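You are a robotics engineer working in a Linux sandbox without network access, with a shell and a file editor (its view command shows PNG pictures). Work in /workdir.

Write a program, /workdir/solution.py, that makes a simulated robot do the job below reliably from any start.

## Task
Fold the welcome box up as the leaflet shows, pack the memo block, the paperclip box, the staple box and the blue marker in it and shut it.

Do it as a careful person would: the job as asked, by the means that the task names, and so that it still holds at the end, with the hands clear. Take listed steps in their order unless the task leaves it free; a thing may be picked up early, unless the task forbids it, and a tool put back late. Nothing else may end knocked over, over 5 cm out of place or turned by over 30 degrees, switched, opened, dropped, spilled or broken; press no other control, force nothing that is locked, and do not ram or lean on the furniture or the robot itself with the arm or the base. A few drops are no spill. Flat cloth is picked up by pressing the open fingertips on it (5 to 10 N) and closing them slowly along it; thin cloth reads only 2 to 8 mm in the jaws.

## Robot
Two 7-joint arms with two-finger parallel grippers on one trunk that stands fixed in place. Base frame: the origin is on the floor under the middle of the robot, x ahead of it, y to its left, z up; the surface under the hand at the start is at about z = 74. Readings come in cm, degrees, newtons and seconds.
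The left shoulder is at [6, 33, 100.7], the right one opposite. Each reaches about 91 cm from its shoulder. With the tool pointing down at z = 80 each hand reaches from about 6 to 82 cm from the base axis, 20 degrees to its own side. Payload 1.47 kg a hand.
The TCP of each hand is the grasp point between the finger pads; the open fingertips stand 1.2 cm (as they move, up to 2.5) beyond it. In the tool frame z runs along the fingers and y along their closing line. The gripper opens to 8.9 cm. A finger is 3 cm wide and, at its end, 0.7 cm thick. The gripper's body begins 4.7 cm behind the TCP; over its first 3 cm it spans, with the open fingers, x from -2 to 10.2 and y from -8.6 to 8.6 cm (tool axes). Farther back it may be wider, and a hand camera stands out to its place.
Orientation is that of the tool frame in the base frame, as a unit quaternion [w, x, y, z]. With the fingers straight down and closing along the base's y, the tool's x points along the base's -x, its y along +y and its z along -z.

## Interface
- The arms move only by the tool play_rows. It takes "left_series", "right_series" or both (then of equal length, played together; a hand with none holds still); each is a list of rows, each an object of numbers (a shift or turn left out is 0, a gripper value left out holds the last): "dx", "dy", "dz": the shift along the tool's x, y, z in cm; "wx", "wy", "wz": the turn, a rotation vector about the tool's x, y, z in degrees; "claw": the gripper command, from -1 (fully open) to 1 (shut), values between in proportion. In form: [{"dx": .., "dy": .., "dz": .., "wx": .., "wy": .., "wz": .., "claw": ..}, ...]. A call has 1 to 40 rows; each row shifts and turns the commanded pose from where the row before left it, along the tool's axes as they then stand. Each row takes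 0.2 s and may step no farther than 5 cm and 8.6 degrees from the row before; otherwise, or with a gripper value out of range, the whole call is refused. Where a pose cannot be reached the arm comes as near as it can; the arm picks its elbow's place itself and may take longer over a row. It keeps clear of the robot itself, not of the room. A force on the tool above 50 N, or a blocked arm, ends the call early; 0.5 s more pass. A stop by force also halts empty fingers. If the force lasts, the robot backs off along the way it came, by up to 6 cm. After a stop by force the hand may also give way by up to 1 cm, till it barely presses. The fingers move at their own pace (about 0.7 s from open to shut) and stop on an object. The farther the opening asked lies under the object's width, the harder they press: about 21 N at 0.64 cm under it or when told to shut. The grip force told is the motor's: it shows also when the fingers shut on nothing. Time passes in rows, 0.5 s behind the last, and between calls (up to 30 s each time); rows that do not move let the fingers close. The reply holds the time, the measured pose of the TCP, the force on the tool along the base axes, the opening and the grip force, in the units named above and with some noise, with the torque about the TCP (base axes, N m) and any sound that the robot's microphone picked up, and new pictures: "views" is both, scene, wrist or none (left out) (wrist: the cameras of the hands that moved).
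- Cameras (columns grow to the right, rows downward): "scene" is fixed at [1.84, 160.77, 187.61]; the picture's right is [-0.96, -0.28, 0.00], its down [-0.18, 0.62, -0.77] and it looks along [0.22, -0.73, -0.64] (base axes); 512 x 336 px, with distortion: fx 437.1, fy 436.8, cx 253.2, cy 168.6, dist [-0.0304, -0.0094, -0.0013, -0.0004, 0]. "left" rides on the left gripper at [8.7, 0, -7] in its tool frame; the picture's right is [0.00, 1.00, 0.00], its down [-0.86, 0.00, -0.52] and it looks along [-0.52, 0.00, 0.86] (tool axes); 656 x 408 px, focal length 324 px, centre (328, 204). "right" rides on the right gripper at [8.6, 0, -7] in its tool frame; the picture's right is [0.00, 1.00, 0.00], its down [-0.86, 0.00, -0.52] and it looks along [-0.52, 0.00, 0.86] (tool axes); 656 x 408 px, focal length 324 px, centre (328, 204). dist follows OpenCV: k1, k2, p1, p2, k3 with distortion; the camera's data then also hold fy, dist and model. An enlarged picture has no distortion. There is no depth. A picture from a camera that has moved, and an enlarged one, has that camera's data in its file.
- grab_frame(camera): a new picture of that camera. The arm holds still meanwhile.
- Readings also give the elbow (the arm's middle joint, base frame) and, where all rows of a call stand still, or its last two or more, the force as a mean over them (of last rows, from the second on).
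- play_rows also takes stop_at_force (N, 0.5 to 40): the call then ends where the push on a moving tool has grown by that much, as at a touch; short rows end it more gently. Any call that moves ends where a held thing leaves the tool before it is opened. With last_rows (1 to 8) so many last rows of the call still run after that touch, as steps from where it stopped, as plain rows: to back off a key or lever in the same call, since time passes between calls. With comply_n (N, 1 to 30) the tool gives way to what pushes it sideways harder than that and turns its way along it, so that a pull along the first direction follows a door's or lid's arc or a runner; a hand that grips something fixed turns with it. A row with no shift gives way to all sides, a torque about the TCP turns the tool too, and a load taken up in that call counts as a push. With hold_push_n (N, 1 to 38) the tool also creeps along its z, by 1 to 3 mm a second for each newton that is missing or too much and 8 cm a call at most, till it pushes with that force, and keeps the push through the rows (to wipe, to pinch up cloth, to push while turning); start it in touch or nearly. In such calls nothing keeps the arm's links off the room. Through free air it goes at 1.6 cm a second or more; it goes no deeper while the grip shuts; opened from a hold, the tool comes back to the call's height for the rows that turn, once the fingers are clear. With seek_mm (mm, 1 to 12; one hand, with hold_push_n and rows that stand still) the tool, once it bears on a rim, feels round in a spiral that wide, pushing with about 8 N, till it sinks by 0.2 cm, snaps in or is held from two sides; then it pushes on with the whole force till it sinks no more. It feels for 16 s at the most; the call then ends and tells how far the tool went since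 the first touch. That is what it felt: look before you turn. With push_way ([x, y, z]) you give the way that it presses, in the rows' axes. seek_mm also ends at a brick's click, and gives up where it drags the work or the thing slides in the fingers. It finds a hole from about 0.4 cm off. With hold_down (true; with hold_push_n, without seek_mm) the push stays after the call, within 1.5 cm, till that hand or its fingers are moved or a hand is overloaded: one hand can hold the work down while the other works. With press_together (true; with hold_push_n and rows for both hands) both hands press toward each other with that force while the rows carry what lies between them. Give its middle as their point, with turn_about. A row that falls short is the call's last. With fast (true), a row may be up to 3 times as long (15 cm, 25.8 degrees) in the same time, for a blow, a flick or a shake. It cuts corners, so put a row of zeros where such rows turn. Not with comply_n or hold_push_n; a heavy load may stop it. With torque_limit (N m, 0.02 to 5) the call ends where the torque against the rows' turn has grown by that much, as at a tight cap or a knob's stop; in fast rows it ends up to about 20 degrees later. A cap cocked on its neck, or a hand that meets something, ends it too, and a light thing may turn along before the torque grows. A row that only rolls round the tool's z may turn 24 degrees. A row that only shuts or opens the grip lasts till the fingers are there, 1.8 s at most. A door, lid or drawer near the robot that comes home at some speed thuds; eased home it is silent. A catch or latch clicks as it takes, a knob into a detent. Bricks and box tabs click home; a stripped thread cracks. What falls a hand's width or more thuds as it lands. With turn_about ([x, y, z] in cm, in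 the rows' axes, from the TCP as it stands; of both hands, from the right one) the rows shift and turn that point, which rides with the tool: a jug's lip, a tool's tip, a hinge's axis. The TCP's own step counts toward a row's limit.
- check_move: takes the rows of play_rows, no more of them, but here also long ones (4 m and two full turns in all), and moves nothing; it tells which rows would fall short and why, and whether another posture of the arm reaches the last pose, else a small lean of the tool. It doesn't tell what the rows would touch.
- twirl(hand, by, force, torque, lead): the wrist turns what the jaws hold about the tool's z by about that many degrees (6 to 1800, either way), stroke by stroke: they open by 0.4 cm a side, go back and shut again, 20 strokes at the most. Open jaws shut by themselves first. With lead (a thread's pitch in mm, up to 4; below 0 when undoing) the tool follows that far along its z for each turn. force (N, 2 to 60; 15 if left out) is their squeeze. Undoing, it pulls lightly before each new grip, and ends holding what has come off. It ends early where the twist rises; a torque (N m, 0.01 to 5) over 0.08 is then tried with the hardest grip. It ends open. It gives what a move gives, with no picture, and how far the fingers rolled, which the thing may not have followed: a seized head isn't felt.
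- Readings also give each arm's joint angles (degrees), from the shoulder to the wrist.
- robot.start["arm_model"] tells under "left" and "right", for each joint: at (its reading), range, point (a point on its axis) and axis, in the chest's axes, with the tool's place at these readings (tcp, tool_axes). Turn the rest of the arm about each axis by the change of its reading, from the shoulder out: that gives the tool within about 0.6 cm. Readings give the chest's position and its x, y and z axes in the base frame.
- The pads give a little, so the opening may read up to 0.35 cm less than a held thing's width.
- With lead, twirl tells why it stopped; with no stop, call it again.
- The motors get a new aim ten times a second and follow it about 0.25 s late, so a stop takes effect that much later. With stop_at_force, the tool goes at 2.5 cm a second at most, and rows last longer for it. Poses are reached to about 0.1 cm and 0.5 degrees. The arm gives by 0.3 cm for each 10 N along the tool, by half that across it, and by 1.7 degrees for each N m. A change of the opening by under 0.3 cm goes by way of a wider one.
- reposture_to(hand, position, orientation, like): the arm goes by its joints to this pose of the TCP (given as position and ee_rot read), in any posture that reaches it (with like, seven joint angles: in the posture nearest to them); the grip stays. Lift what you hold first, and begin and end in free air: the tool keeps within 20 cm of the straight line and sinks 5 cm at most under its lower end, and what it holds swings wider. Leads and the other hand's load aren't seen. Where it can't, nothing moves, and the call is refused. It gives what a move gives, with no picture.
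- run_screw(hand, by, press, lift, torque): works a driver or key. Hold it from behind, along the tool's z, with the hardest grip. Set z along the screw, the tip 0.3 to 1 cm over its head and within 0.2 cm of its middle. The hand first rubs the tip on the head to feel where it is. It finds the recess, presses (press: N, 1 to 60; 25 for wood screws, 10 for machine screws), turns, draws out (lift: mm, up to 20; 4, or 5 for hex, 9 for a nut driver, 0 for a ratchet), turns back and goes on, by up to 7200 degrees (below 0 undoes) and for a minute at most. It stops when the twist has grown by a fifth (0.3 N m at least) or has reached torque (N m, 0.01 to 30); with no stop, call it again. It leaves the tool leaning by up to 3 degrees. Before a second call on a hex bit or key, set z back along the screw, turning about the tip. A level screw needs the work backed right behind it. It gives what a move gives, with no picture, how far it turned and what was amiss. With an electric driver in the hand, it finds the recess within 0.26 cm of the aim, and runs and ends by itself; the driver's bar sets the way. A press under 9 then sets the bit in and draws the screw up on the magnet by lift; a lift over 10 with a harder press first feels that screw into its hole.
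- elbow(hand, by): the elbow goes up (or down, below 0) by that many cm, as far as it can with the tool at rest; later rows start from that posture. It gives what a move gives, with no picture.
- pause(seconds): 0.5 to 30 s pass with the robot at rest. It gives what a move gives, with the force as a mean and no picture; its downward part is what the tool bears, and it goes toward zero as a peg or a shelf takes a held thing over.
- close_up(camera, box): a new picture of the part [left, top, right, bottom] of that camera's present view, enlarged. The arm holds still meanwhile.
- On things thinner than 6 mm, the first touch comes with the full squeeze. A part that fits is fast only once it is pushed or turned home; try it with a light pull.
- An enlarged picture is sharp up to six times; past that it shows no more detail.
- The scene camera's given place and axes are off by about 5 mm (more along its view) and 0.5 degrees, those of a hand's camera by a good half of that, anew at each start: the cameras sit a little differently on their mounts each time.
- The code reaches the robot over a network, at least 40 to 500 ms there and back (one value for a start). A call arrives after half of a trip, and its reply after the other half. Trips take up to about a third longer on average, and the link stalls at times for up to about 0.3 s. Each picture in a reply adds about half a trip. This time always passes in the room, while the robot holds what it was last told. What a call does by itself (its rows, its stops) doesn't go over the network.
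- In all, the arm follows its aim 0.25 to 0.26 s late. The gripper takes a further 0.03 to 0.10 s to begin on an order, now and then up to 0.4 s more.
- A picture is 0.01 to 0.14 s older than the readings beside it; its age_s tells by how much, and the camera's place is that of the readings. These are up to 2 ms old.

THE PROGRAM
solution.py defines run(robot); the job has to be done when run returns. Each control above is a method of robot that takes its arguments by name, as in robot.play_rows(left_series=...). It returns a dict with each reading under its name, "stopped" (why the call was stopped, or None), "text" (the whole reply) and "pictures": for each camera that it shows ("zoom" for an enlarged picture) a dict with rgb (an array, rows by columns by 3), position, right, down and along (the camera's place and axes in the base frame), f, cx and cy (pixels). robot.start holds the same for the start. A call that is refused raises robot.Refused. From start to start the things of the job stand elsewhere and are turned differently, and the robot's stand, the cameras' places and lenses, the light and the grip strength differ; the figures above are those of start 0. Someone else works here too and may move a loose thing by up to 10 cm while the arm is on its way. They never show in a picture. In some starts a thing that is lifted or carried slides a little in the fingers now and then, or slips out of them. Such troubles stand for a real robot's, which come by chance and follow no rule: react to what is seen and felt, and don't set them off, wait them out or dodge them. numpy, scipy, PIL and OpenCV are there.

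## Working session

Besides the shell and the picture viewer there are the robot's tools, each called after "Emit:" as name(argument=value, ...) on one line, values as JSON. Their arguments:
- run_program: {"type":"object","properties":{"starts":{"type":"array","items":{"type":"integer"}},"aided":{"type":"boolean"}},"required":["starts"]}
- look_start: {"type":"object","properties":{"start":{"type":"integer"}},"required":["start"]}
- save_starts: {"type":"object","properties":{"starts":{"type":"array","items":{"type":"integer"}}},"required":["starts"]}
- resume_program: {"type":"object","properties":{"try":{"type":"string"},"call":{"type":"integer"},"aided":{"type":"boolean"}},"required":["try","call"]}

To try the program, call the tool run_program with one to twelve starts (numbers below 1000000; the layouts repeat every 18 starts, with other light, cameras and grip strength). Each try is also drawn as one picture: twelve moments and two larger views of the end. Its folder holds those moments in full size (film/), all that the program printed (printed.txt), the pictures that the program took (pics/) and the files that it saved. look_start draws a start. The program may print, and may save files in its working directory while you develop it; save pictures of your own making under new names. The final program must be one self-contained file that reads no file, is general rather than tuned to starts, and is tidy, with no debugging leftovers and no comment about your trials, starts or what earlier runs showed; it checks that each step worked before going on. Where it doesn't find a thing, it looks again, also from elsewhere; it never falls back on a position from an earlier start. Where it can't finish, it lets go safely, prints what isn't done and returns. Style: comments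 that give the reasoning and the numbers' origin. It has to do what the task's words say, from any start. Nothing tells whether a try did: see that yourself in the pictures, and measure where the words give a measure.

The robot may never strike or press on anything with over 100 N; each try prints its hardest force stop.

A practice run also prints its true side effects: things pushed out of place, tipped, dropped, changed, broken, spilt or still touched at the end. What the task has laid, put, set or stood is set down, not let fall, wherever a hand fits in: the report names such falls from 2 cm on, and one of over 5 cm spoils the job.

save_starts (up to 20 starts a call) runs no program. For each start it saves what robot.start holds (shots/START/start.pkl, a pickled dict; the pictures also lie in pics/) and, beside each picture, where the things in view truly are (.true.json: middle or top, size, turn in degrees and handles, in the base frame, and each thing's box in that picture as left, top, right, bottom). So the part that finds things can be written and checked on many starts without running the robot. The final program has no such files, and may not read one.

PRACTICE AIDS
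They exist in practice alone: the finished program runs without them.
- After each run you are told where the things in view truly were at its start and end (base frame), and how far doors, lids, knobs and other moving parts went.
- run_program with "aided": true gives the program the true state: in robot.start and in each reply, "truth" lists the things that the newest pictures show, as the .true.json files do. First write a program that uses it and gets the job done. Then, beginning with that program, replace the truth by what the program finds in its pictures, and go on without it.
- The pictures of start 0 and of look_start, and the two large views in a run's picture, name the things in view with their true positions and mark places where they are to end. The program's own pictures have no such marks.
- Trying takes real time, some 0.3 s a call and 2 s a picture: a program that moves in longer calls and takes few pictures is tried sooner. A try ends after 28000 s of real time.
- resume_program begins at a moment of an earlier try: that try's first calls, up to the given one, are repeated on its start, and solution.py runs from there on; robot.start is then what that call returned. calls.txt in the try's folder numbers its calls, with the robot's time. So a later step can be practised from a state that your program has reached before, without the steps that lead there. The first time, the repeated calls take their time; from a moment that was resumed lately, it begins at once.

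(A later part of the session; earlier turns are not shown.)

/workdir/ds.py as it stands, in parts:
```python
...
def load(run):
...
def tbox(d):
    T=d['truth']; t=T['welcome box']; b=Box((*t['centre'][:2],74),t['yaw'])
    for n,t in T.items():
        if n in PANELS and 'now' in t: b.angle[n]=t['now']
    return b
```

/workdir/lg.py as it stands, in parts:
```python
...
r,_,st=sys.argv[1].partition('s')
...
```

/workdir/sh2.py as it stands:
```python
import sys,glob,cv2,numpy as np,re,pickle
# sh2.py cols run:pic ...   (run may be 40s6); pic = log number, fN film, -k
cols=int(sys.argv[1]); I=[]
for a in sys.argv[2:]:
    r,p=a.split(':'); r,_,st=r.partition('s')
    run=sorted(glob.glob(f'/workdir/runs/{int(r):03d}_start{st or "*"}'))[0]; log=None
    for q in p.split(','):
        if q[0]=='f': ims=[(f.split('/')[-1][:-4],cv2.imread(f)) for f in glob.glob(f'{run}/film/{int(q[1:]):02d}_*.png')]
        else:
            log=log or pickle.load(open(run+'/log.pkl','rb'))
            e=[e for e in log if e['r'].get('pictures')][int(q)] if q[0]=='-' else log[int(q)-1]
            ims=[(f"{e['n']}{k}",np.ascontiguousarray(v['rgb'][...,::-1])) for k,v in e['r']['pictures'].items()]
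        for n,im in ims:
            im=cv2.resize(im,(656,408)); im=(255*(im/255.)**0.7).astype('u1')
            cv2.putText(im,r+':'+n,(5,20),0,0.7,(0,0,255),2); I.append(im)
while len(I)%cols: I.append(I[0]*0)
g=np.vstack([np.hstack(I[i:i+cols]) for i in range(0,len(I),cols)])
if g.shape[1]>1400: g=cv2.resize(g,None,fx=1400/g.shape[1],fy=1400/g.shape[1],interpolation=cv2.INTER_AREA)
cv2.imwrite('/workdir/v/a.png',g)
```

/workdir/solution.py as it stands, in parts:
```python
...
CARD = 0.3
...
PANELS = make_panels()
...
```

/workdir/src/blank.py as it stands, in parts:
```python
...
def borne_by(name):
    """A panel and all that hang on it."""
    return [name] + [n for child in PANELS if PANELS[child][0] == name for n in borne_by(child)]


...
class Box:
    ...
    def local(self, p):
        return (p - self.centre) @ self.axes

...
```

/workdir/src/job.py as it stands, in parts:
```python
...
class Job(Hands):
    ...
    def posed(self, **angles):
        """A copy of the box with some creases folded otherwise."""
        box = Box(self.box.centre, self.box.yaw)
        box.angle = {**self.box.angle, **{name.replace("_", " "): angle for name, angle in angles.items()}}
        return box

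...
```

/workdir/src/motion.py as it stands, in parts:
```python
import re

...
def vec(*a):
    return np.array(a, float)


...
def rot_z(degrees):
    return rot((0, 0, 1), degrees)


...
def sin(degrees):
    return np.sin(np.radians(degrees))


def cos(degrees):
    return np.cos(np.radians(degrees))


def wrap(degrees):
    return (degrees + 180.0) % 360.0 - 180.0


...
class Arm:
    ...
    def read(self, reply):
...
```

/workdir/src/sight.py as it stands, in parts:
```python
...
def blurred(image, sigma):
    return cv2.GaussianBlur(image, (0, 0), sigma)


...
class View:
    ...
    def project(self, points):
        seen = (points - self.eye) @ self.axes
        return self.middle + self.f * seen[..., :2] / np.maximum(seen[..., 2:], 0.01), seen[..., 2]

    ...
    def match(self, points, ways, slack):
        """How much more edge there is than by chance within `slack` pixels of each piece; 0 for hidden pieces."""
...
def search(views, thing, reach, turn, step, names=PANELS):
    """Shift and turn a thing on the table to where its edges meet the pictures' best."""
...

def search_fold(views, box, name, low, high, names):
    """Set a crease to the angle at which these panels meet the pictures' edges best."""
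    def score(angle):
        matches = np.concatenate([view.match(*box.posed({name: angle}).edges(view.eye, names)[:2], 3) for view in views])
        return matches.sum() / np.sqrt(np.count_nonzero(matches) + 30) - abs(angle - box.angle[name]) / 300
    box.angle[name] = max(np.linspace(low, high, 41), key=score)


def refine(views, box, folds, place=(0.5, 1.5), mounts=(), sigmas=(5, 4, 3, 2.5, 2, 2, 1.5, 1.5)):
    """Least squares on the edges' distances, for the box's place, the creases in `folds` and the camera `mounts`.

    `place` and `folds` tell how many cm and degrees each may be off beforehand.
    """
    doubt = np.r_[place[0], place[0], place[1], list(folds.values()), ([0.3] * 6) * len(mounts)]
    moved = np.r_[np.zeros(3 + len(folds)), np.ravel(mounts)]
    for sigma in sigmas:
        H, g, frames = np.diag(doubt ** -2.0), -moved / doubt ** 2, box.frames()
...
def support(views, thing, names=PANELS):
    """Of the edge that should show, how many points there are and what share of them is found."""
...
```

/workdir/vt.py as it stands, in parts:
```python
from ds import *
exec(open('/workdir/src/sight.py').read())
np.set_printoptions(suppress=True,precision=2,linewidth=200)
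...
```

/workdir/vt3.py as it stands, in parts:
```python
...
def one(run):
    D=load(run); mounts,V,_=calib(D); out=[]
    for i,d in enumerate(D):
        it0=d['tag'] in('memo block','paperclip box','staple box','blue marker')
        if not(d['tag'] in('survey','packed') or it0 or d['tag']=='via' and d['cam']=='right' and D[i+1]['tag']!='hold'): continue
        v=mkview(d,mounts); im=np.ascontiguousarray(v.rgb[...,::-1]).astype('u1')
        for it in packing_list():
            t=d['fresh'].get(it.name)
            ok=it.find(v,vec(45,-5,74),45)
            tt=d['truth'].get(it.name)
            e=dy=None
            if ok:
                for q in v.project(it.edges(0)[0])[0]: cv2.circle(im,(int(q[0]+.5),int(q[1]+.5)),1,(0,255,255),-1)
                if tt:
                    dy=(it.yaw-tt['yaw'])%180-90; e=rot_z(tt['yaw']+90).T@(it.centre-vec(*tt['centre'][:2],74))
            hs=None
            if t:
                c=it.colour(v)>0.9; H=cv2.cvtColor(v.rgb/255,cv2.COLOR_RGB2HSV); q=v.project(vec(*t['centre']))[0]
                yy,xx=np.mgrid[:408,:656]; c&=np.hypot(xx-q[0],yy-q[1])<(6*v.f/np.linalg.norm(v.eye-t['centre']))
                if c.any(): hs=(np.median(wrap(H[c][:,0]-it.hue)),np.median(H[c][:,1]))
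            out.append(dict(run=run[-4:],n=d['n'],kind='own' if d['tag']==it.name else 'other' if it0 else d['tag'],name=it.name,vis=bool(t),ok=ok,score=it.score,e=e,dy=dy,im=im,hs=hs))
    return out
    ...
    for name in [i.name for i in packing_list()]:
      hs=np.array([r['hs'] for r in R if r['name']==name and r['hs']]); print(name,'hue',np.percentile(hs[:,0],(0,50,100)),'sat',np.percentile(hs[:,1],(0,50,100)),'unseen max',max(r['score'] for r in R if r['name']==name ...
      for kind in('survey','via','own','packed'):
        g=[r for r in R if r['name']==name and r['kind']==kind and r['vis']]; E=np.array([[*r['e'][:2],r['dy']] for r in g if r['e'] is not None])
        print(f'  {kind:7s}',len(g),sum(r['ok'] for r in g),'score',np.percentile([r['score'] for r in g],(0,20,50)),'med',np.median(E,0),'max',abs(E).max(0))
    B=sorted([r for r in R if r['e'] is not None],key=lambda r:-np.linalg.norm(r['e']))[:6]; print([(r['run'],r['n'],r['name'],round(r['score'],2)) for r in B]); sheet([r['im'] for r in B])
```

```bash
cd /workdir; cat runs/052_start15/out.txt | cut -c1-60,150-330 | tail -22; python3 - <<E
from ds import *
D=load('runs/052_start0')
for k in ('leaflet','stationery tray','inside','blue marker','blue marker cap'): print(D[0]['truth'].get(k) or D[1]['truth'].get(k))
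E
python3 sh2.py 3 52s15:f0,f3,f6,f9,f10,f11
```

```text
488 near WT=89 FW=90 IW=90 flap=75 lid=-2 fwing=95 nwing=96 -1. -0.] r [ -0.14 -10.39   6.77] F[-2. -1. 18.]
492 (47, 17, 15.5) WT=89 FW=90 flap=75 lid=2 fwing=95 nwing=. 0. 0.] r [ -0.13 -10.41   6.73] F[-3. -3. 20.]
496 (52, 12, 2.3) WT=89 FW=90 lid=2 BW=56 FBE=91 NBE=91 nwin 1. 0.] r [ -0.15 -10.51   6.71] F[-3. -2. 20.]
500 (88, 28, 2.3) WT=89 FW=90 IW=90 lid=12 BW=90 FBE=91 NBE=  4.  0.] r [ -0.14 -10.53   6.7 ] F[-2. -2. 19.]
504 (89, 42, 2.3) WT=89 FW=90 IW=90 lid=28 BW=91 FBE=94 NBE=0.14 -10.52   6.7 ] F[-2. -3. 19.]
508 (89, 52, 2.3) WT=89 FW=90 IW=90 lid=40 BW=91 FBE=94 NBE=0.11 -10.43   6.7 ] F[-2. -2. 20.]
512 (89, 60, 2.3) WT=89 FW=90 IW=90 lid=51 BW=91 FBE=94 NBE=0.11 -10.43   6.69] F[-2. -2. 19.]
   ! 513 stopped in row 2 (right hand): the held thing left 
517 R off lid=44 BW=91 FBE=94 NBE=94 nwing=96 FS=90 NS=90 WT] F[1. 1. 4.] r [ 0.02 -3.36 20.69] F[-0. -0.  0.]
521 tucked flap=100 lid=64 BW=85 WT=89 fwing=95 nwing=96 IW=  0.] r [-0.05 -5.58 14.95] F[-0. -1.  1.]
526 68 flap=110 BW=86 lid=68 WT=89 FBE=91 IW=90 FW=89 fwing=[ 0.02 -6.33 13.4 ] F[-1. -2.  1.]
531 74 flap=112 BW=86 lid=75 WT=89 FBE=89 IW=90 FW=89 fwing=.01 -6.98 11.6 ] F[-0. -4.  1.]
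536 79 flap=112 WT=89 BW=86 lid=80 IW=90 FW=89 FBE=89 fwing=.48 10.15] F[-0. -2. -0.]
541 82.5 flap=109 WT=89 BW=87 IW=90 FW=89 lid=82 FBE=89 fwin-7.88  9.13] F[ 1. -3.  0.]
545 turned flap=92 WT=89 BW=87 IW=90 FW=89 lid=83 FBE=89 fwi.   -8.82  9.38] F[-1. -1. -0.]
549 L down flap=93 WT=89 BW=88 FW=89 lid=83 fwing=95 nwing=9 9.38] F[-0.  1.  1.]
553 down WT=89 flap=88 IW=90 FW=89 BW=88 lid=92 nwing=95 fwi.99  6.95] F[ 0. -1.  0.]
557 L off WT=89 flap=88 IW=90 FW=89 lid=92 BW=88 nwing=95 fw0.03 -8.99  6.96] F[-1. -1.  1.]
561 R off WT=89 flap=88 IW=90 FW=89 lid=92 BW=88 nwing=95 fw.] r [-0.01 -8.9  12.  ] F[ 0. -0.  1.]
565 10 s WT=89 flap=88 IW=90 FW=89 lid=92 BW=88 FBE=90 nwing] r [ 0.   -8.93 11.96] F[-0.  0. -0.]
569 end WT=89 flap=88 FW=89 IW=90 BW=88 lid=92 FBE=90 nwing=
570 end WT=89 flap=88 FW=89 IW=90 BW=88 lid=92 nwing=95 NS=9
{'name': 'welcome box leaflet', 'centre': [69.1, 32.4, 87.3], 'size': [42.0, 19.3, 26.5], 'yaw': -98.0, 'tilt': 0, 'foot_top_z': [74.0, 100.5]}
{'name': 'stationery tray', 'centre': [44.9, -11.2, 74.7], 'size': [17.0, 28.0, 1.4], 'yaw': -119.0, 'tilt': 0, 'foot_top_z': [74.0, 75.4]}
{'name': 'welcome box inside', 'top': [38.1, 30.0, 74.3], 'size': [16.6, 14.6], 'yaw': 23.0}
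{'name': 'blue marker', 'centre': [53.2, -15.4, 75.3], 'size': [1.8, 1.8, 12.6], 'yaw': 153.0, 'tilt': 90, 'foot_top_z': [74.2, 76.4]}
{'name': 'blue marker cap', 'centre': [51.0, -19.6, 75.3], 'size': [1.8, 1.8, 4.6], 'yaw': 153.0, 'tilt': 90, 'foot_top_z': [74.2, 76.4]}
```

View /workdir/v/a.png

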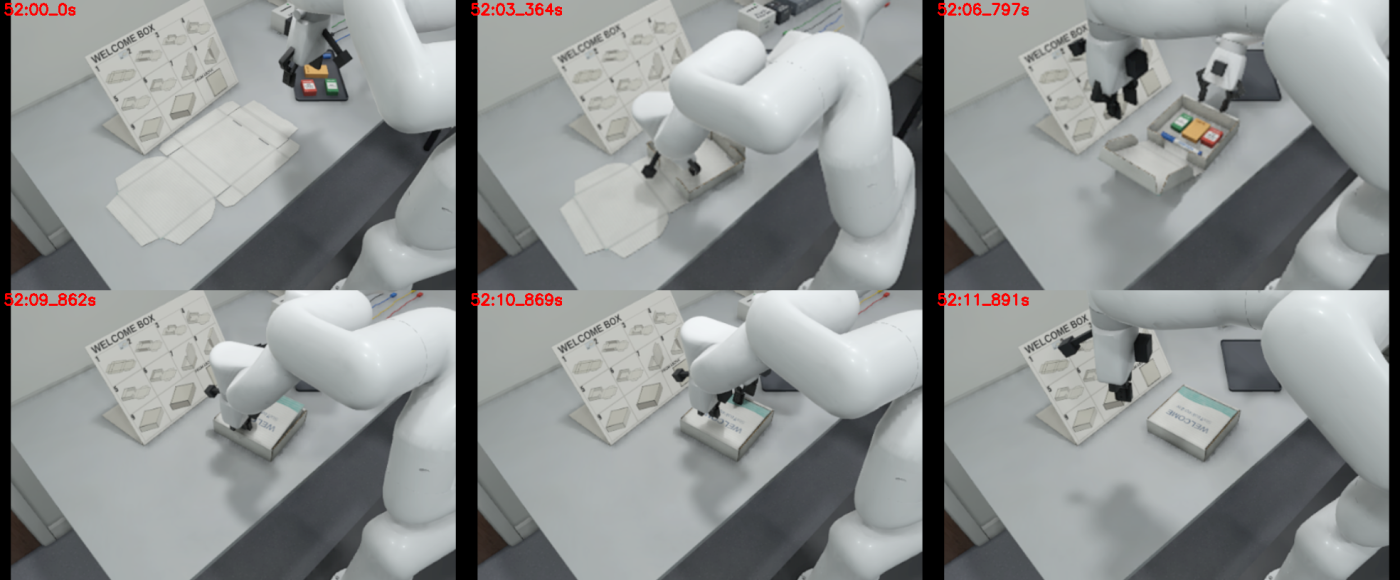

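```bash
cd /workdir; python3 - <<E
from ds import *
np.set_printoptions(suppress=True,precision=2,linewidth=220)
import collections
G=collections.OrderedDict()
for run in sorted(glob.glob('runs/052*')):
    D=load(run); ref=None
    for d in D:
        t=d['tag'].split(' 0.')[0].split(' 1.')[0].split(' -0')[0]
        if 'welcome box' not in d['fresh']: continue
        b=tbox(d)
        if t in('front','far wing','near wing','flap','clamped','tilted'): ref=b
        if t in('hold','pinch','via','carried') or t in ('memo block','paperclip box','staple box','blue marker','packed'): continue
        if ref is not None: G.setdefault(t,{})[run,d['n'] if 'wing' in t or t in('let go','swept') else 0]=[*ref.local(b.centre)[:2],b.yaw-ref.yaw,b.angle['back wall'],b.angle['lid']]
for t,g in G.items():
    A=np.array(list(g.values())); print(f'{t:16s}',len(A),'min',A.min(0),'max',A.max(0))
print([k for k in pickle.load(open('runs/052_start15/log.pkl','rb'))[4]['r']])
E
```

```text
front            8 min [ 0.   0.   0.   0.1 -0.3] max [0.  0.  0.  0.3 0. ]
front free       8 min [ 0.   0.   0.   0.  -0.3] max [0.15 1.86 1.   0.3  0.  ]
upright          8 min [ 0.  -0.1  0.   0.  -0.3] max [0.15 1.86 1.   0.3  0.  ]
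over             8 min [ 0.   -0.13  0.    0.   -0.3 ] max [0.15 1.86 1.   0.3  0.  ]
rolled           8 min [ 0.   -0.13  0.    0.   -0.3 ] max [0.15 1.86 1.   0.3  0.  ]
latched          8 min [-0.2  -0.13  0.    0.1  -0.3 ] max [0.06 1.78 0.   0.3  0.  ]
pressed True     7 min [ 0.   -0.13  0.    0.2  -0.3 ] max [0.06 0.   0.   0.4  0.  ]
pinched          7 min [-0.03 -0.2   0.    0.2  -0.3 ] max [0.06 0.   0.   0.3  0.  ]
tilted           7 min [ 0.   0.   0.  -2.4 -1.2] max [ 0.   0.   0.   0.  -1.1]
held             6 min [ 0.06 -0.53  0.   10.4   8.5 ] max [ 0.24  0.9   0.   12.7  10.3 ]
pulled 32        6 min [ 0.07 -0.54  0.   31.8   9.2 ] max [ 0.31  1.    0.   35.7  10.3 ]
pulled 60        6 min [ 0.17 -0.44 -1.   61.1   7.5 ] max [ 0.42  0.99  0.   65.    8.6 ]
pulled 88        5 min [ 0.22  0.05 -2.   90.5   9.2 ] max [ 0.52  0.98  0.   90.6  10.  ]
back up          6 min [ 0.31 -0.16 -2.   36.9  -0.7 ] max [ 0.73  1.17  0.   37.3  -0.6 ]
far wing         12 min [ 0.   0.   0.  35.8 -1.5] max [ 0.   0.   0.  37.3 -0.6]
let go           24 min [-0.02 -0.1   0.   31.9  -3.1 ] max [ 0.12  0.1   0.   36.4  -0.3 ]
swept            24 min [-0.1  -0.05 -1.   33.3  -2.9 ] max [ 0.32  0.13  1.   38.2  -0.7 ]
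wing done        24 min [-0.1  -0.05 -1.   30.8  -2.9 ] max [ 0.32  0.13  2.   34.9  -0.7 ]
near wing        12 min [ 0.   0.   0.  33.  -2.2] max [ 0.   0.   0.  34.9 -1.7]
flap             6 min [ 0.   0.   0.  31.5 -2.1] max [ 0.   0.   0.  34.  -1.8]
twisted          6 min [-0.07  0.08  0.   29.7   0.4 ] max [ 0.12  0.19  0.   31.7   0.6 ]
flap done        6 min [-0.05  0.08  0.   29.7  -1.5 ] max [ 0.12  0.22  0.   32.   -1.4 ]
clamped          5 min [ 0.   0.   0.  31.1 -1.7] max [ 0.   0.   0.  33.5 -1.4]
near             5 min [ 0.   0.   0.  31.1 -1.7] max [ 0.   0.   0.  33.5 -1.4]
(47, 17, 15.5)   5 min [ 0.   0.   0.  31.1  1.8] max [ 0.   0.   0.  59.   1.8]
(52, 12, 2.3)    5 min [ 0.   0.   0.  55.9  1.5] max [ 0.02  0.1   0.   57.1   1.8 ]
(88, 28, 2.3)    5 min [ 0.   0.   0.  90.5 12.3] max [ 0.02  0.1   0.   90.6  13.2 ]
(89, 42, 2.3)    5 min [ 0.   0.   0.  90.7 28.4] max [ 0.02  0.1   0.   90.8  31.9 ]
(89, 52, 2.3)    5 min [ 0.   0.   0.  90.7 39.7] max [ 0.   0.   0.  90.8 42.7]
(89, 60, 2.3)    5 min [ 0.   0.   0.  90.6 49.2] max [ 0.   0.   0.  90.8 51.6]
R off            5 min [-0.12 -0.19  0.   87.5  49.9 ] max [ 0.16  0.16  0.   90.7  92.  ]
tucked           5 min [-0.05 -0.3   0.   85.1  61.6 ] max [ 0.1  0.   0.  87.4 64.3]
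68               5 min [-0.03 -0.2   0.   86.   65.3 ] max [ 0.1  -0.02  0.   88.9  68.9 ]
74               5 min [-0.03 -0.2   0.   85.6  72.4 ] max [ 0.12  0.07  0.   88.2  75.2 ]
79               5 min [-0.03 -0.2   0.   86.2  78.3 ] max [ 0.13  0.07  0.   87.2  79.5 ]
82.5             5 min [-0.12 -0.12  0.   86.6  82.2 ] max [ 0.16  0.16  0.   86.6  82.5 ]
turned           5 min [-0.12 -0.12  0.   86.7  83.3 ] max [ 0.16  0.16  0.   86.9  83.6 ]
L down           5 min [-0.12 -0.12  0.   87.1  82.7 ] max [ 0.16  0.16  0.   88.3  87.  ]
down             5 min [-0.12 -0.13  0.   87.5  91.  ] max [ 0.16  0.16  0.   88.3  92.  ]
L off            3 min [-0.12 -0.12  0.   87.5  91.8 ] max [ 0.16  0.16  0.   87.5  92.  ]
10 s             3 min [-0.12 -0.12  0.   87.5  91.8 ] max [ 0.16  0.16  0.   87.5  92.  ]
end              5 min [-0.12 -0.13  0.   87.5  91.8 ] max [ 0.16  0.16  0.   87.5  92.1 ]
pulled 88 -1.00  1 min [ 0.23 -0.44  0.   89.7   6.2 ] max [ 0.23 -0.44  0.   89.7   6.2 ]
['stopped', 'text', 'taken', 'truth', 'pictures']
```

```bash
cd /workdir; grep -h -o "heard: .*" runs/05[0-2]*/out.txt | sort | uniq -c; python3 - <<E
import pickle,glob,numpy as np
for run in sorted(glob.glob('runs/052*')):
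    log=pickle.load(open(run+'/log.pkl','rb')); o=[]
    for e in log:
        if e['kw'].get('hold_down'):
            a='left' if 'left_series' in e['kw'] else 'right'; r=e['r']
            o.append(f"{r[a+'_position'][2]-74:.2f}/{r[a+'_width']:.1f}")
    print(run[-7:],' '.join(o))
E
sed -n 1,200p fake.py | cut -c1-200; cat o.sh lg.py | cut -c1-220
```

```text
      7 heard: click, click
_start0 2.51/7.0 2.49/7.0 2.48/7.0 2.45/7.1 2.51/7.0 2.58/6.8 2.61/6.7 2.58/6.8 2.50/6.8 2.48/6.8 2.52/6.8 2.37/7.0 2.16/7.0
start11 2.52/6.9 2.49/7.0 2.43/7.1 2.42/7.2 2.57/6.9 2.53/7.0 2.54/6.8 2.60/6.7 2.58/6.8 2.57/6.8 2.50/6.9 2.46/7.0 2.45/7.0 2.97/6.5 3.05/6.5 2.58/6.9 2.60/6.8 2.58/6.9 2.55/6.9 2.54/6.9 6.83/6.7 6.78/6.7 6.75/6.7 6.91/6.7 6.84/6.7
start12 2.52/6.9 2.54/6.9 2.46/7.0 2.33/7.4 2.49/7.0 2.56/6.8 2.63/6.6 2.56/6.7 2.61/6.7 2.53/6.8 2.51/6.8 2.49/6.9 2.59/6.9 2.63/6.8 2.59/6.9 2.60/6.8 2.61/6.7 2.63/6.8 2.59/6.8 2.58/6.8 6.89/6.7 6.83/6.7 6.89/6.8 6.83/6.7
start15 2.52/7.0 2.49/7.0 2.41/7.1 2.45/7.1 2.53/7.0 2.56/6.8 2.59/6.8 2.57/6.8 2.57/6.8 2.55/6.8 2.46/7.0 2.52/6.9 2.50/6.9 2.60/6.8 2.61/6.8 2.58/6.9 2.59/6.8 2.56/6.9 2.58/6.8 6.84/6.8 6.79/6.7 6.70/6.8 6.82/6.8 6.81/6.8
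start16 2.50/6.9 2.49/6.9 2.44/7.0 2.45/7.1 2.51/6.9 2.55/6.8 2.59/6.8 2.55/6.8 2.59/6.8 2.56/6.8 2.50/6.9 2.49/6.9 2.47/6.9 2.60/6.9 2.62/6.8 2.58/6.9 2.65/6.8 2.64/6.8 2.61/6.8 2.61/6.8 2.61/6.8 2.58/6.8 6.97/6.7 6.93/6.6 6.73/6.7 6.66/6.6
start17 2.55/6.9 2.52/6.8 2.50/6.9 2.50/7.0 2.78/6.5
_start3 2.55/6.8 2.54/6.8 2.50/7.0 2.56/6.9 2.57/6.9 2.59/6.8 2.59/6.7 2.58/6.8 2.60/6.7 2.51/6.9 2.49/6.9 2.52/6.8 2.63/6.8 2.64/6.7 2.63/6.7 2.62/6.8 2.63/6.7 2.59/6.8 7.11/6.7 7.08/6.6 6.91/6.7 6.93/6.6
_start7 2.57/6.8 2.57/6.8 2.50/6.9 2.52/6.8 2.52/6.8 2.58/6.7 2.55/6.7 2.58/6.7 2.61/6.6 2.57/6.8 2.50/6.9 2.93/6.6 2.98/6.5 2.63/6.8 2.63/6.7 2.62/6.7 2.62/6.7 7.02/6.7 7.00/6.6
_start8 2.55/6.9 2.52/6.9 2.46/7.0
_start9 2.39/7.3 2.44/7.2 2.43/7.2 2.39/7.3 2.42/7.2 2.53/6.9 2.56/6.8 2.54/6.9 2.52/6.9 2.51/6.9 2.49/6.9 2.38/7.2 2.34/7.3 2.40/7.2 2.75/6.5
# offline kinematic stand-in for the robot
from kin import *
import collections,copy
BIG={'base','upper','elbow','fore','wrist'}
class Refused(Exception): pass
class Fake:
    Refused=Refused
    def __init__(s,i):
        s.start=pickle.load(open(f'/workdir/shots/{i}/start.pkl','rb'))
        s.q={n:np.array(s.start[n+'_joint angles']) for n in ARM}; s.cmd={n:ARM[n].fk(s.q[n])[:2] for n in ARM}; s.w={n:8.9 for n in ARM}
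        s.phase='start'; s.stat=collections.OrderedDict(); s.t=0; s.n=0; s.watch=None
        s.start.update(s.reply())
    def reply(s,text='',push=None):
        r=dict(text=text+' click',stopped=None,t=s.t); s.n+=1
        for n,k in ARM.items():
            p,R,P,A=k.fk(s.q[n]); x,y,z,w=Ro.from_matrix(R).as_quat()
            r.update({n+'_position':p,n+'_ee_rot':[w,x,y,z],n+'_force':np.array([0,0,3.]) if push==n else np.zeros(3),n+'_ft_torque':np.zeros(3),n+'_width':max(s.w[n],.3),n+'_joint angles':s.q[n].roun
        return r
    def judge(s,n,q,err):
        o='left' if n=='right' else 'right'; a=skel(ARM[n],q); g=gaps(a,skel(ARM[o],s.q[o]))
        big=min(x for x in g if x[1] in BIG or x[2] in BIG); small=min(x for x in g if not(x[1] in BIG or x[2] in BIG))
        own=gaps({k:a[k] for k in('wrist','hand','cam','grip')},{k:a[k] for k in('base','upper')})[0]
        fu=gaps({'fore':(a['fore'][1]*.5+a['fore'][0]*.5,a['fore'][1])},{k:a[k] for k in('base','upper')})[0]
        lim=np.minimum(q-ARM[n].lim[:,0],ARM[n].lim[:,1]-q)
        return dict(big=big,small=small,own=min(own,fu),lim=(lim.min(),n[0],int(lim.argmin())+1),err=(-err,n[0]),sw=(-abs(ARM[n].swivel(q)),n[0]))
    def note(s,n,q,err):
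        d=s.stat.setdefault(s.phase,{})
        J=s.judge(n,q,err)
        if s.watch: J.update(s.watch(n,q))
        for k,v in J.items():
            if k not in d or v[0]<d[k][0]: d[k]=(*v,s.n)
    def follow(s,n,rows,each):
        k=ARM[n]; q=s.q[n]; p,R=s.cmd[n]
        for w in rows:
            d=np.array([w.get(a,0) for a in('dx','dy','dz')]); v=np.radians([w.get(a,0) for a in('wx','wy','wz')]); N=int(max(np.linalg.norm(d)/4.1,np.linalg.norm(v)/.15))+1
            for i in range(1,N+1):
                if np.linalg.norm(d)+np.linalg.norm(v)<1e-6: continue
                q,err=k.ik(q,p+R@d*i/N,R@Ro.from_rotvec(v*i/N).as_matrix()); each(q,err)
            p=p+R@d; R=R@Ro.from_rotvec(v).as_matrix()
        return q,(p,R)
    def play_rows(s,**kw):
        for n in ARM:
            rows=kw.get(n+'_series')
            if not rows: continue
            s.q[n],_=s.follow(n,rows,lambda q,e:s.note(n,q,e)); s.cmd[n]=ARM[n].fk(s.q[n])[:2]
            for w in rows:
                if 'claw' in w: s.w[n]=(1-w['claw'])/2*8.9
            s.t+=.2*len(rows)+.8
            return s.reply(push=n if 'hold_push_n' in kw else None)
    def check_move(s,**kw):
        n=[n for n in ARM if n+'_series' in kw][0]; bad=[]
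        def each(q,e):
            J=s.judge(n,q,e)
            if e>.5 or J['big'][0]<10.5 or J['own'][0]<11 or J['small'][0]<4: bad.append(f"{q.round()} {e:.1f} {J['big']} {J['own']}")
        s.follow(n,kw[n+'_series'],each)
        return dict(text='would fall short '+bad[0] if bad else 'ok',stopped=None)
    def reposture_to(s,hand,position,orientation,like):
        k=ARM[hand]; w,x,y,z=orientation; R=Ro.from_quat([x,y,z,w]).as_matrix(); like=np.array(like); q=np.clip(like,*k.lim.T)
        for _ in range(6):
            q,err=k.ik(q,position,R,it=30); J=k.jac(q)[2]; N=np.linalg.svd(J)[2][-1]; q=np.clip(q+N*(N@(like-q))*.7,*k.lim.T)
        q,err=k.ik(q,position,R,it=30)
        if err>.3: raise Refused('reposture')
        q0=s.q[hand]; ph=s.phase
        for f in np.linspace(0,1,8)[1:]: s.note(hand,q0+(q-q0)*f,0)
        s.t+=1+abs(q-q0).max()/100; s.q[hand]=q; s.cmd[hand]=k.fk(q)[:2]
        return s.reply()
    def pause(s,seconds): s.t+=seconds; return s.reply()
    def grab_frame(s,camera): return s.reply()
    def elbow(s,hand,by): return s.reply()
# o.sh [N]: out.txt of the last N runs
for d in $(ls -d runs/*|tail -${1:-1}); do echo "== $d"; cat $d/out.txt | sed -E 's/ +/ /g' | cut -c1-${2:-220}; done; date
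import sys,glob,pickle,numpy as np
r,_,st=sys.argv[1].partition('s')
run=sorted(glob.glob(f'/workdir/runs/{int(r):03d}_start{st or "*"}'))[0]
log=pickle.load(open(run+'/log.pkl','rb'))
for a in sys.argv[2:]:
  lo,_,hi=a.rstrip('t').partition('-')
  for n in range(int(lo),int(hi or lo)+1):
    e=log[n-1]; r=e['r']
    kw={k:(v if 'series' not in k else len(v)) for k,v in e['kw'].items() if k not in('position','orientation','like','push_way')}
    print(e['n'],e['name'],kw,r.get('t'),'|',(r.get('stopped') or '')[:90])
    if e['name'] not in('check_move','grab_frame'):
      for s in('left','right'):
        if s+'_series' in kw or kw.get('hand')==s or a.endswith('t'): print('   ',s[0],r[s+'_position'],r[s+'_force'],r[s+'_ft_torque'],r[s+'_width'],*([r[s+'_joint angles']] if a.endswith('t') else []))
```

```bash
cd /workdir; cp src/job.py src/job_old3.py; cp src/motion.py src/motion_old2.py; cp src/dev.py src/dev_old1.py; cp solution.py old/solution_aided.py
python3 - <<'E'
import re
s=open('src/sight.py').read()
a=s.index('def search_fold'); b=s.index('def refine')
s=s[:a]+'''def search_fold(views, box, name, names):
    """Set a crease to the angle at which these panels meet the pictures' edges best.

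    The expected angle stands, give or take 12 degrees, unless edges that should show there are missing.
    """
    def score(angle):
        matches = np.concatenate([view.match(*box.posed({name: angle}).edges(view.eye, names)[:2], 3) for view in views])
        return matches.sum() / np.sqrt(np.count_nonzero(matches) + 30) - abs(angle - expected) / 100
    # The ears hang back by up to 35 degrees; every other panel starts on the table or level with its parent.
    expected, low = box.angle[name], -50 if "ear" in name else -2
    box.angle[name] = max(np.maximum(low, expected + np.arange(-12, 13, 2)), key=score)
    count, share = support(views, box, names)
    if count > 15 and share < 0.55:
        box.angle[name] = max(np.arange(low, 125, 2.5), key=score)


'''+s[b:]
s+='''

def fit(views, box, loose=()):
    """Fit a box that is known to 1.6 cm and 4 degrees, but for its `loose` creases. Gives how well the worst picture agrees."""
    search(views, box, 1.6, 4, 0.4, [n for n in PANELS if not any(n in borne_by(name) for name in loose)])
    for name in loose:
        search_fold(views, box, name, [name] + [n for n in borne_by(name)[1:] if not any(n in borne_by(m) for m in loose if m in borne_by(name)[1:])])
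    # Folded card creeps back by a few degrees, and a raised lid sags.
    refine(views, box, {name: 3 if abs(angle) > 1 or name in loose else 0.3 for name, angle in list(box.angle.items())[1:]})
    return min((share for count, share in (support([view], box) for view in views) if count > 80), default=0.0)
'''
open('src/sight.py','w').write(s)
E
cat > src/things.py <<'E'


# ---------------------------------------------------------------- the things to pack

class Item:
    """A thing lying flat, its long side along `yaw`.

    `patches` are the stretches of its length that bear its hue, `spot` is its place (u, v, turn) in
    the box, and `across` tells whether it is gripped across its length there.
    """

    def __init__(self, name, size, hue, palest, patches, spot, across):
        self.name, (self.length, self.breadth, self.height) = name, size
        self.hue, self.palest, self.patches, self.spot, self.across = hue, palest, patches, spot, across
        self.span = self.breadth if across else self.length
        self.centre, self.yaw = None, 0.0

    def colour(self, view):
        """How much each pixel looks like this thing, from 0 to 1."""
        hue, saturation, value = cv2.split(cv2.cvtColor(blurred(view.rgb, 1) / 255, cv2.COLOR_RGB2HSV))
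        return np.float32(np.clip((24 - abs(wrap(hue - self.hue))) / 6, 0, 1) * np.clip((saturation - self.palest) / 0.1, 0, 1)
                          * (value > 0.08) * view.clear)

    def pattern(self, yaw, x, y):
        """Weights for the colour around the middle: for it on the thing, against it next to the thing."""
        along, across = x * cos(yaw) + y * sin(yaw), abs(y * cos(yaw) - x * sin(yaw))
        out = np.min([np.maximum(np.maximum(low - along, along - high), across - self.breadth / 2) for low, high in self.patches], 0)
        # White labels cover the middle of the boxes, so the border counts most.
        on, off = (out < 0) * np.where(out > -0.7, 1, 0.2), (out > 0.3) & (out < 1.8)
        return np.float32(on / on.sum() - off / off.sum())

    def edges(self, eye, names=None):
        """The outline of the top; for the round marker, of the cut through its axis."""
        z = CARD + self.height / len(self.patches)
        lines = [[(t * self.length / 2, s * self.breadth / 2, z), (1, 0, 0)] for s in (-1, 1) for t in np.linspace(-0.95, 0.95, 40)]
        lines += [[(s * self.length / 2, t * self.breadth / 2, z), (0, 1, 0)] for s in (-1, 1) for t in np.linspace(-0.9, 0.9, round(5 * self.breadth))]
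        points, ways = (np.array(lines) @ rot_z(self.yaw).T).swapaxes(0, 1)
        return self.centre + points, ways, None

    def find(self, view, near, reach):
        """Look within `reach` of a point on the table; tells whether the thing is there.

        The picture is laid flat at half the thing's height, where its top and sides stand out alike on both ends.
        """
        cell = 0.25
        y, x = np.mgrid[-reach - 8:reach + 8:cell, -reach - 8:reach + 8:cell]
        pixels = np.float32(view.project(near + np.dstack([x, y, 0 * x + CARD + self.height / 2]))[0])
        flat = cv2.remap(self.colour(view), pixels, None, cv2.INTER_LINEAR)
        yaws, around = np.arange(0, 180 * len(self.patches), 4), np.mgrid[-9:9.1:cell, -9:9.1:cell]
        score = np.array([cv2.filter2D(flat, -1, self.pattern(yaw, around[1], around[0])) for yaw in yaws]) * (np.hypot(x, y) < reach)
        k, i, j = np.unravel_index(score.argmax(), score.shape)
        # Under glare a thing still scores 0.35; other things of its colour score under 0.2.
        if score.max() < 0.25:
            return False
        # The marker's cap fits either way round; the edges of its barrel tell which.
        fits, cap = [], np.mean(self.patches[-1]) * rot_z(yaws[k])[:, 0]
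        for flip in range(len(self.patches)):
            trial = copy.copy(self)
            trial.centre, trial.yaw = near + vec(x[i, j], y[i, j], 0) + 2 * flip * cap, yaws[k] + 180 * flip
            search([view], trial, 0.6, 5, 0.1)
            fits.append((support([view], trial)[1] - 0.2 * flip, trial))
        share, best = max(fits, key=lambda pair: pair[0])
        self.dbg = score.max(), share
        if share > 0.4:
            self.centre, self.yaw = best.centre, best.yaw
        return share > 0.4


def packing_list():
    """Sizes, hues and least saturations as measured in the pictures; the card has nearly the memo block's hue.

    The places keep 2 cm from the walls where the wings and the flap come down, and leave room for the fingers.
    """
    return [Item("memo block", (7.6, 5.1, 1.8), 33, 0.25, [(-3.8, 3.8)], (0, -1.6, 90), True),
            Item("paperclip box", (6.0, 4.0, 2.0), 0, 0.14, [(-3.0, 3.0)], (-5.3, -2.0, 90), False),
            Item("staple box", (6.6, 3.6, 1.8), 138, 0.12, [(-3.3, 3.3)], (5.1, -1.8, 90), False),
            Item("blue marker", (13.6, 1.8, 1.8), 218, 0.25, [(-6.8, -6.0), (2.2, 6.8)], (0, 5.2, 0), True)]
E
sed -i 's/^import re$/import copy\nimport re/' src/motion.py
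sed -i "s/score=it.score/score=getattr(it,'dbg',(0,0))[0] if ok else 0,sh=getattr(it,'dbg',(0,0))/; s/,'score',np.percentile(\[r\['score'\] for r in g\],(0,20,50))/,'score',np.percentile([r['score'] for r in g if r['ok']],(0,20,50)),'sh',np.percentile([r['sh'][1] for r in g if r['ok']],(0,20,50))/; s/max(r\['score'\] for r in R if r\['name'\]==name and not r\['vis'\])/max(r['sh'] for r in R if r['name']==name and not r['vis'])/" vt3.py
export OMP_NUM_THREADS=1; time python3 vt3.py
```

```text
memo block hue [-1.57 -0.2   1.92] sat [0.53 0.64 0.75] unseen max (0, 0)
  survey  20 18 score [0.39 0.67 0.74] sh [0.56 0.64 0.97] med [0.09 0.03 0.33] max [ 1.76  1.56 87.33]
  via     21 17 score [0.57 0.83 0.96] sh [0.52 0.88 0.98] med [-0.11  0.02  0.  ] max [2.6  0.22 2.  ]
  own     6 6 score [0.94 0.95 0.95] sh [1. 1. 1.] med [-0.05  0.06  0.  ] max [0.12 0.21 1.33]
  packed  22 20 score [0.85 0.91 0.95] sh [0.96 0.98 0.99] med [0.06 0.02 0.17] max [0.22 0.11 1.67]
paperclip box hue [0.   4.44 8.79] sat [0.29 0.64 0.81] unseen max (0, 0)
  survey  20 19 score [0.34 0.64 0.67] sh [0.42 0.67 0.91] med [-0.18  0.1  -0.67] max [ 4.05  1.18 89.  ]
  via     22 19 score [0.46 0.6  0.64] sh [0.56 0.9  0.97] med [-0.02 -0.08  1.  ] max [1.57 0.23 5.  ]
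  own     6 6 score [0.61 0.62 0.63] sh [0.86 0.98 0.98] med [-0.02 -0.07  1.33] max [0.25 0.11 4.  ]
  packed  20 16 score [0.5  0.55 0.6 ] sh [0.93 0.96 0.97] med [0.09 0.08 0.33] max [0.24 0.24 4.33]
staple box hue [-13.38  -0.54   5.41] sat [0.3  0.47 0.62] unseen max (0, 0)
  survey  20 17 score [0.25 0.53 0.57] sh [0.5  0.66 0.91] med [0.03 0.04 1.  ] max [ 2.91  0.85 87.33]
  via     23 20 score [0.43 0.59 0.63] sh [0.85 0.97 0.98] med [-0.01  0.    0.5 ] max [0.46 0.38 5.67]
  own     6 6 score [0.49 0.58 0.6 ] sh [0.97 0.98 0.99] med [ 0.05 -0.01 -0.5 ] max [0.23 0.14 1.33]
  packed  20 11 score [0.27 0.49 0.55] sh [0.92 0.97 0.97] med [ 0.01  0.05 -0.33] max [ 1.52  1.63 89.67]
blue marker hue [-0.76  1.23  6.29] sat [0.53 0.72 0.88] unseen max (0, 0)
  survey  20 15 score [0.25 0.76 0.78] sh [0.51 0.81 0.89] med [ 0.48  0.03 -0.33] max [ 6.83  5.65 89.33]
  via     23 23 score [0.8  0.83 0.94] sh [0.71 0.91 0.93] med [0.5  0.04 0.33] max [0.77 0.2  3.67]
  own     5 5 score [0.92 0.92 0.93] sh [0.87 0.88 0.88] med [ 0.44 -0.02 -0.33] max [0.55 0.28 1.33]
  packed  19 7 score [0.3  0.8  0.86] sh [0.56 0.68 0.9 ] med [0.41 0.02 0.  ] max [ 7.57  5.33 79.67]
[('rt11', 421, 'blue marker', np.float32(0.3)), ('rt15', 6, 'blue marker', np.float32(0.25)), ('rt11', 6, 'paperclip box', np.float32(0.34)), ('art7', 5, 'staple box', np.float32(0.57)), ('rt16', 5, 'paperclip box', np.float32(0.68)), ('art3', 406, 'memo block', np.float32(0.72))]
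real	3m10.480s
user	5m6.030s
sys	0m13.201s
```

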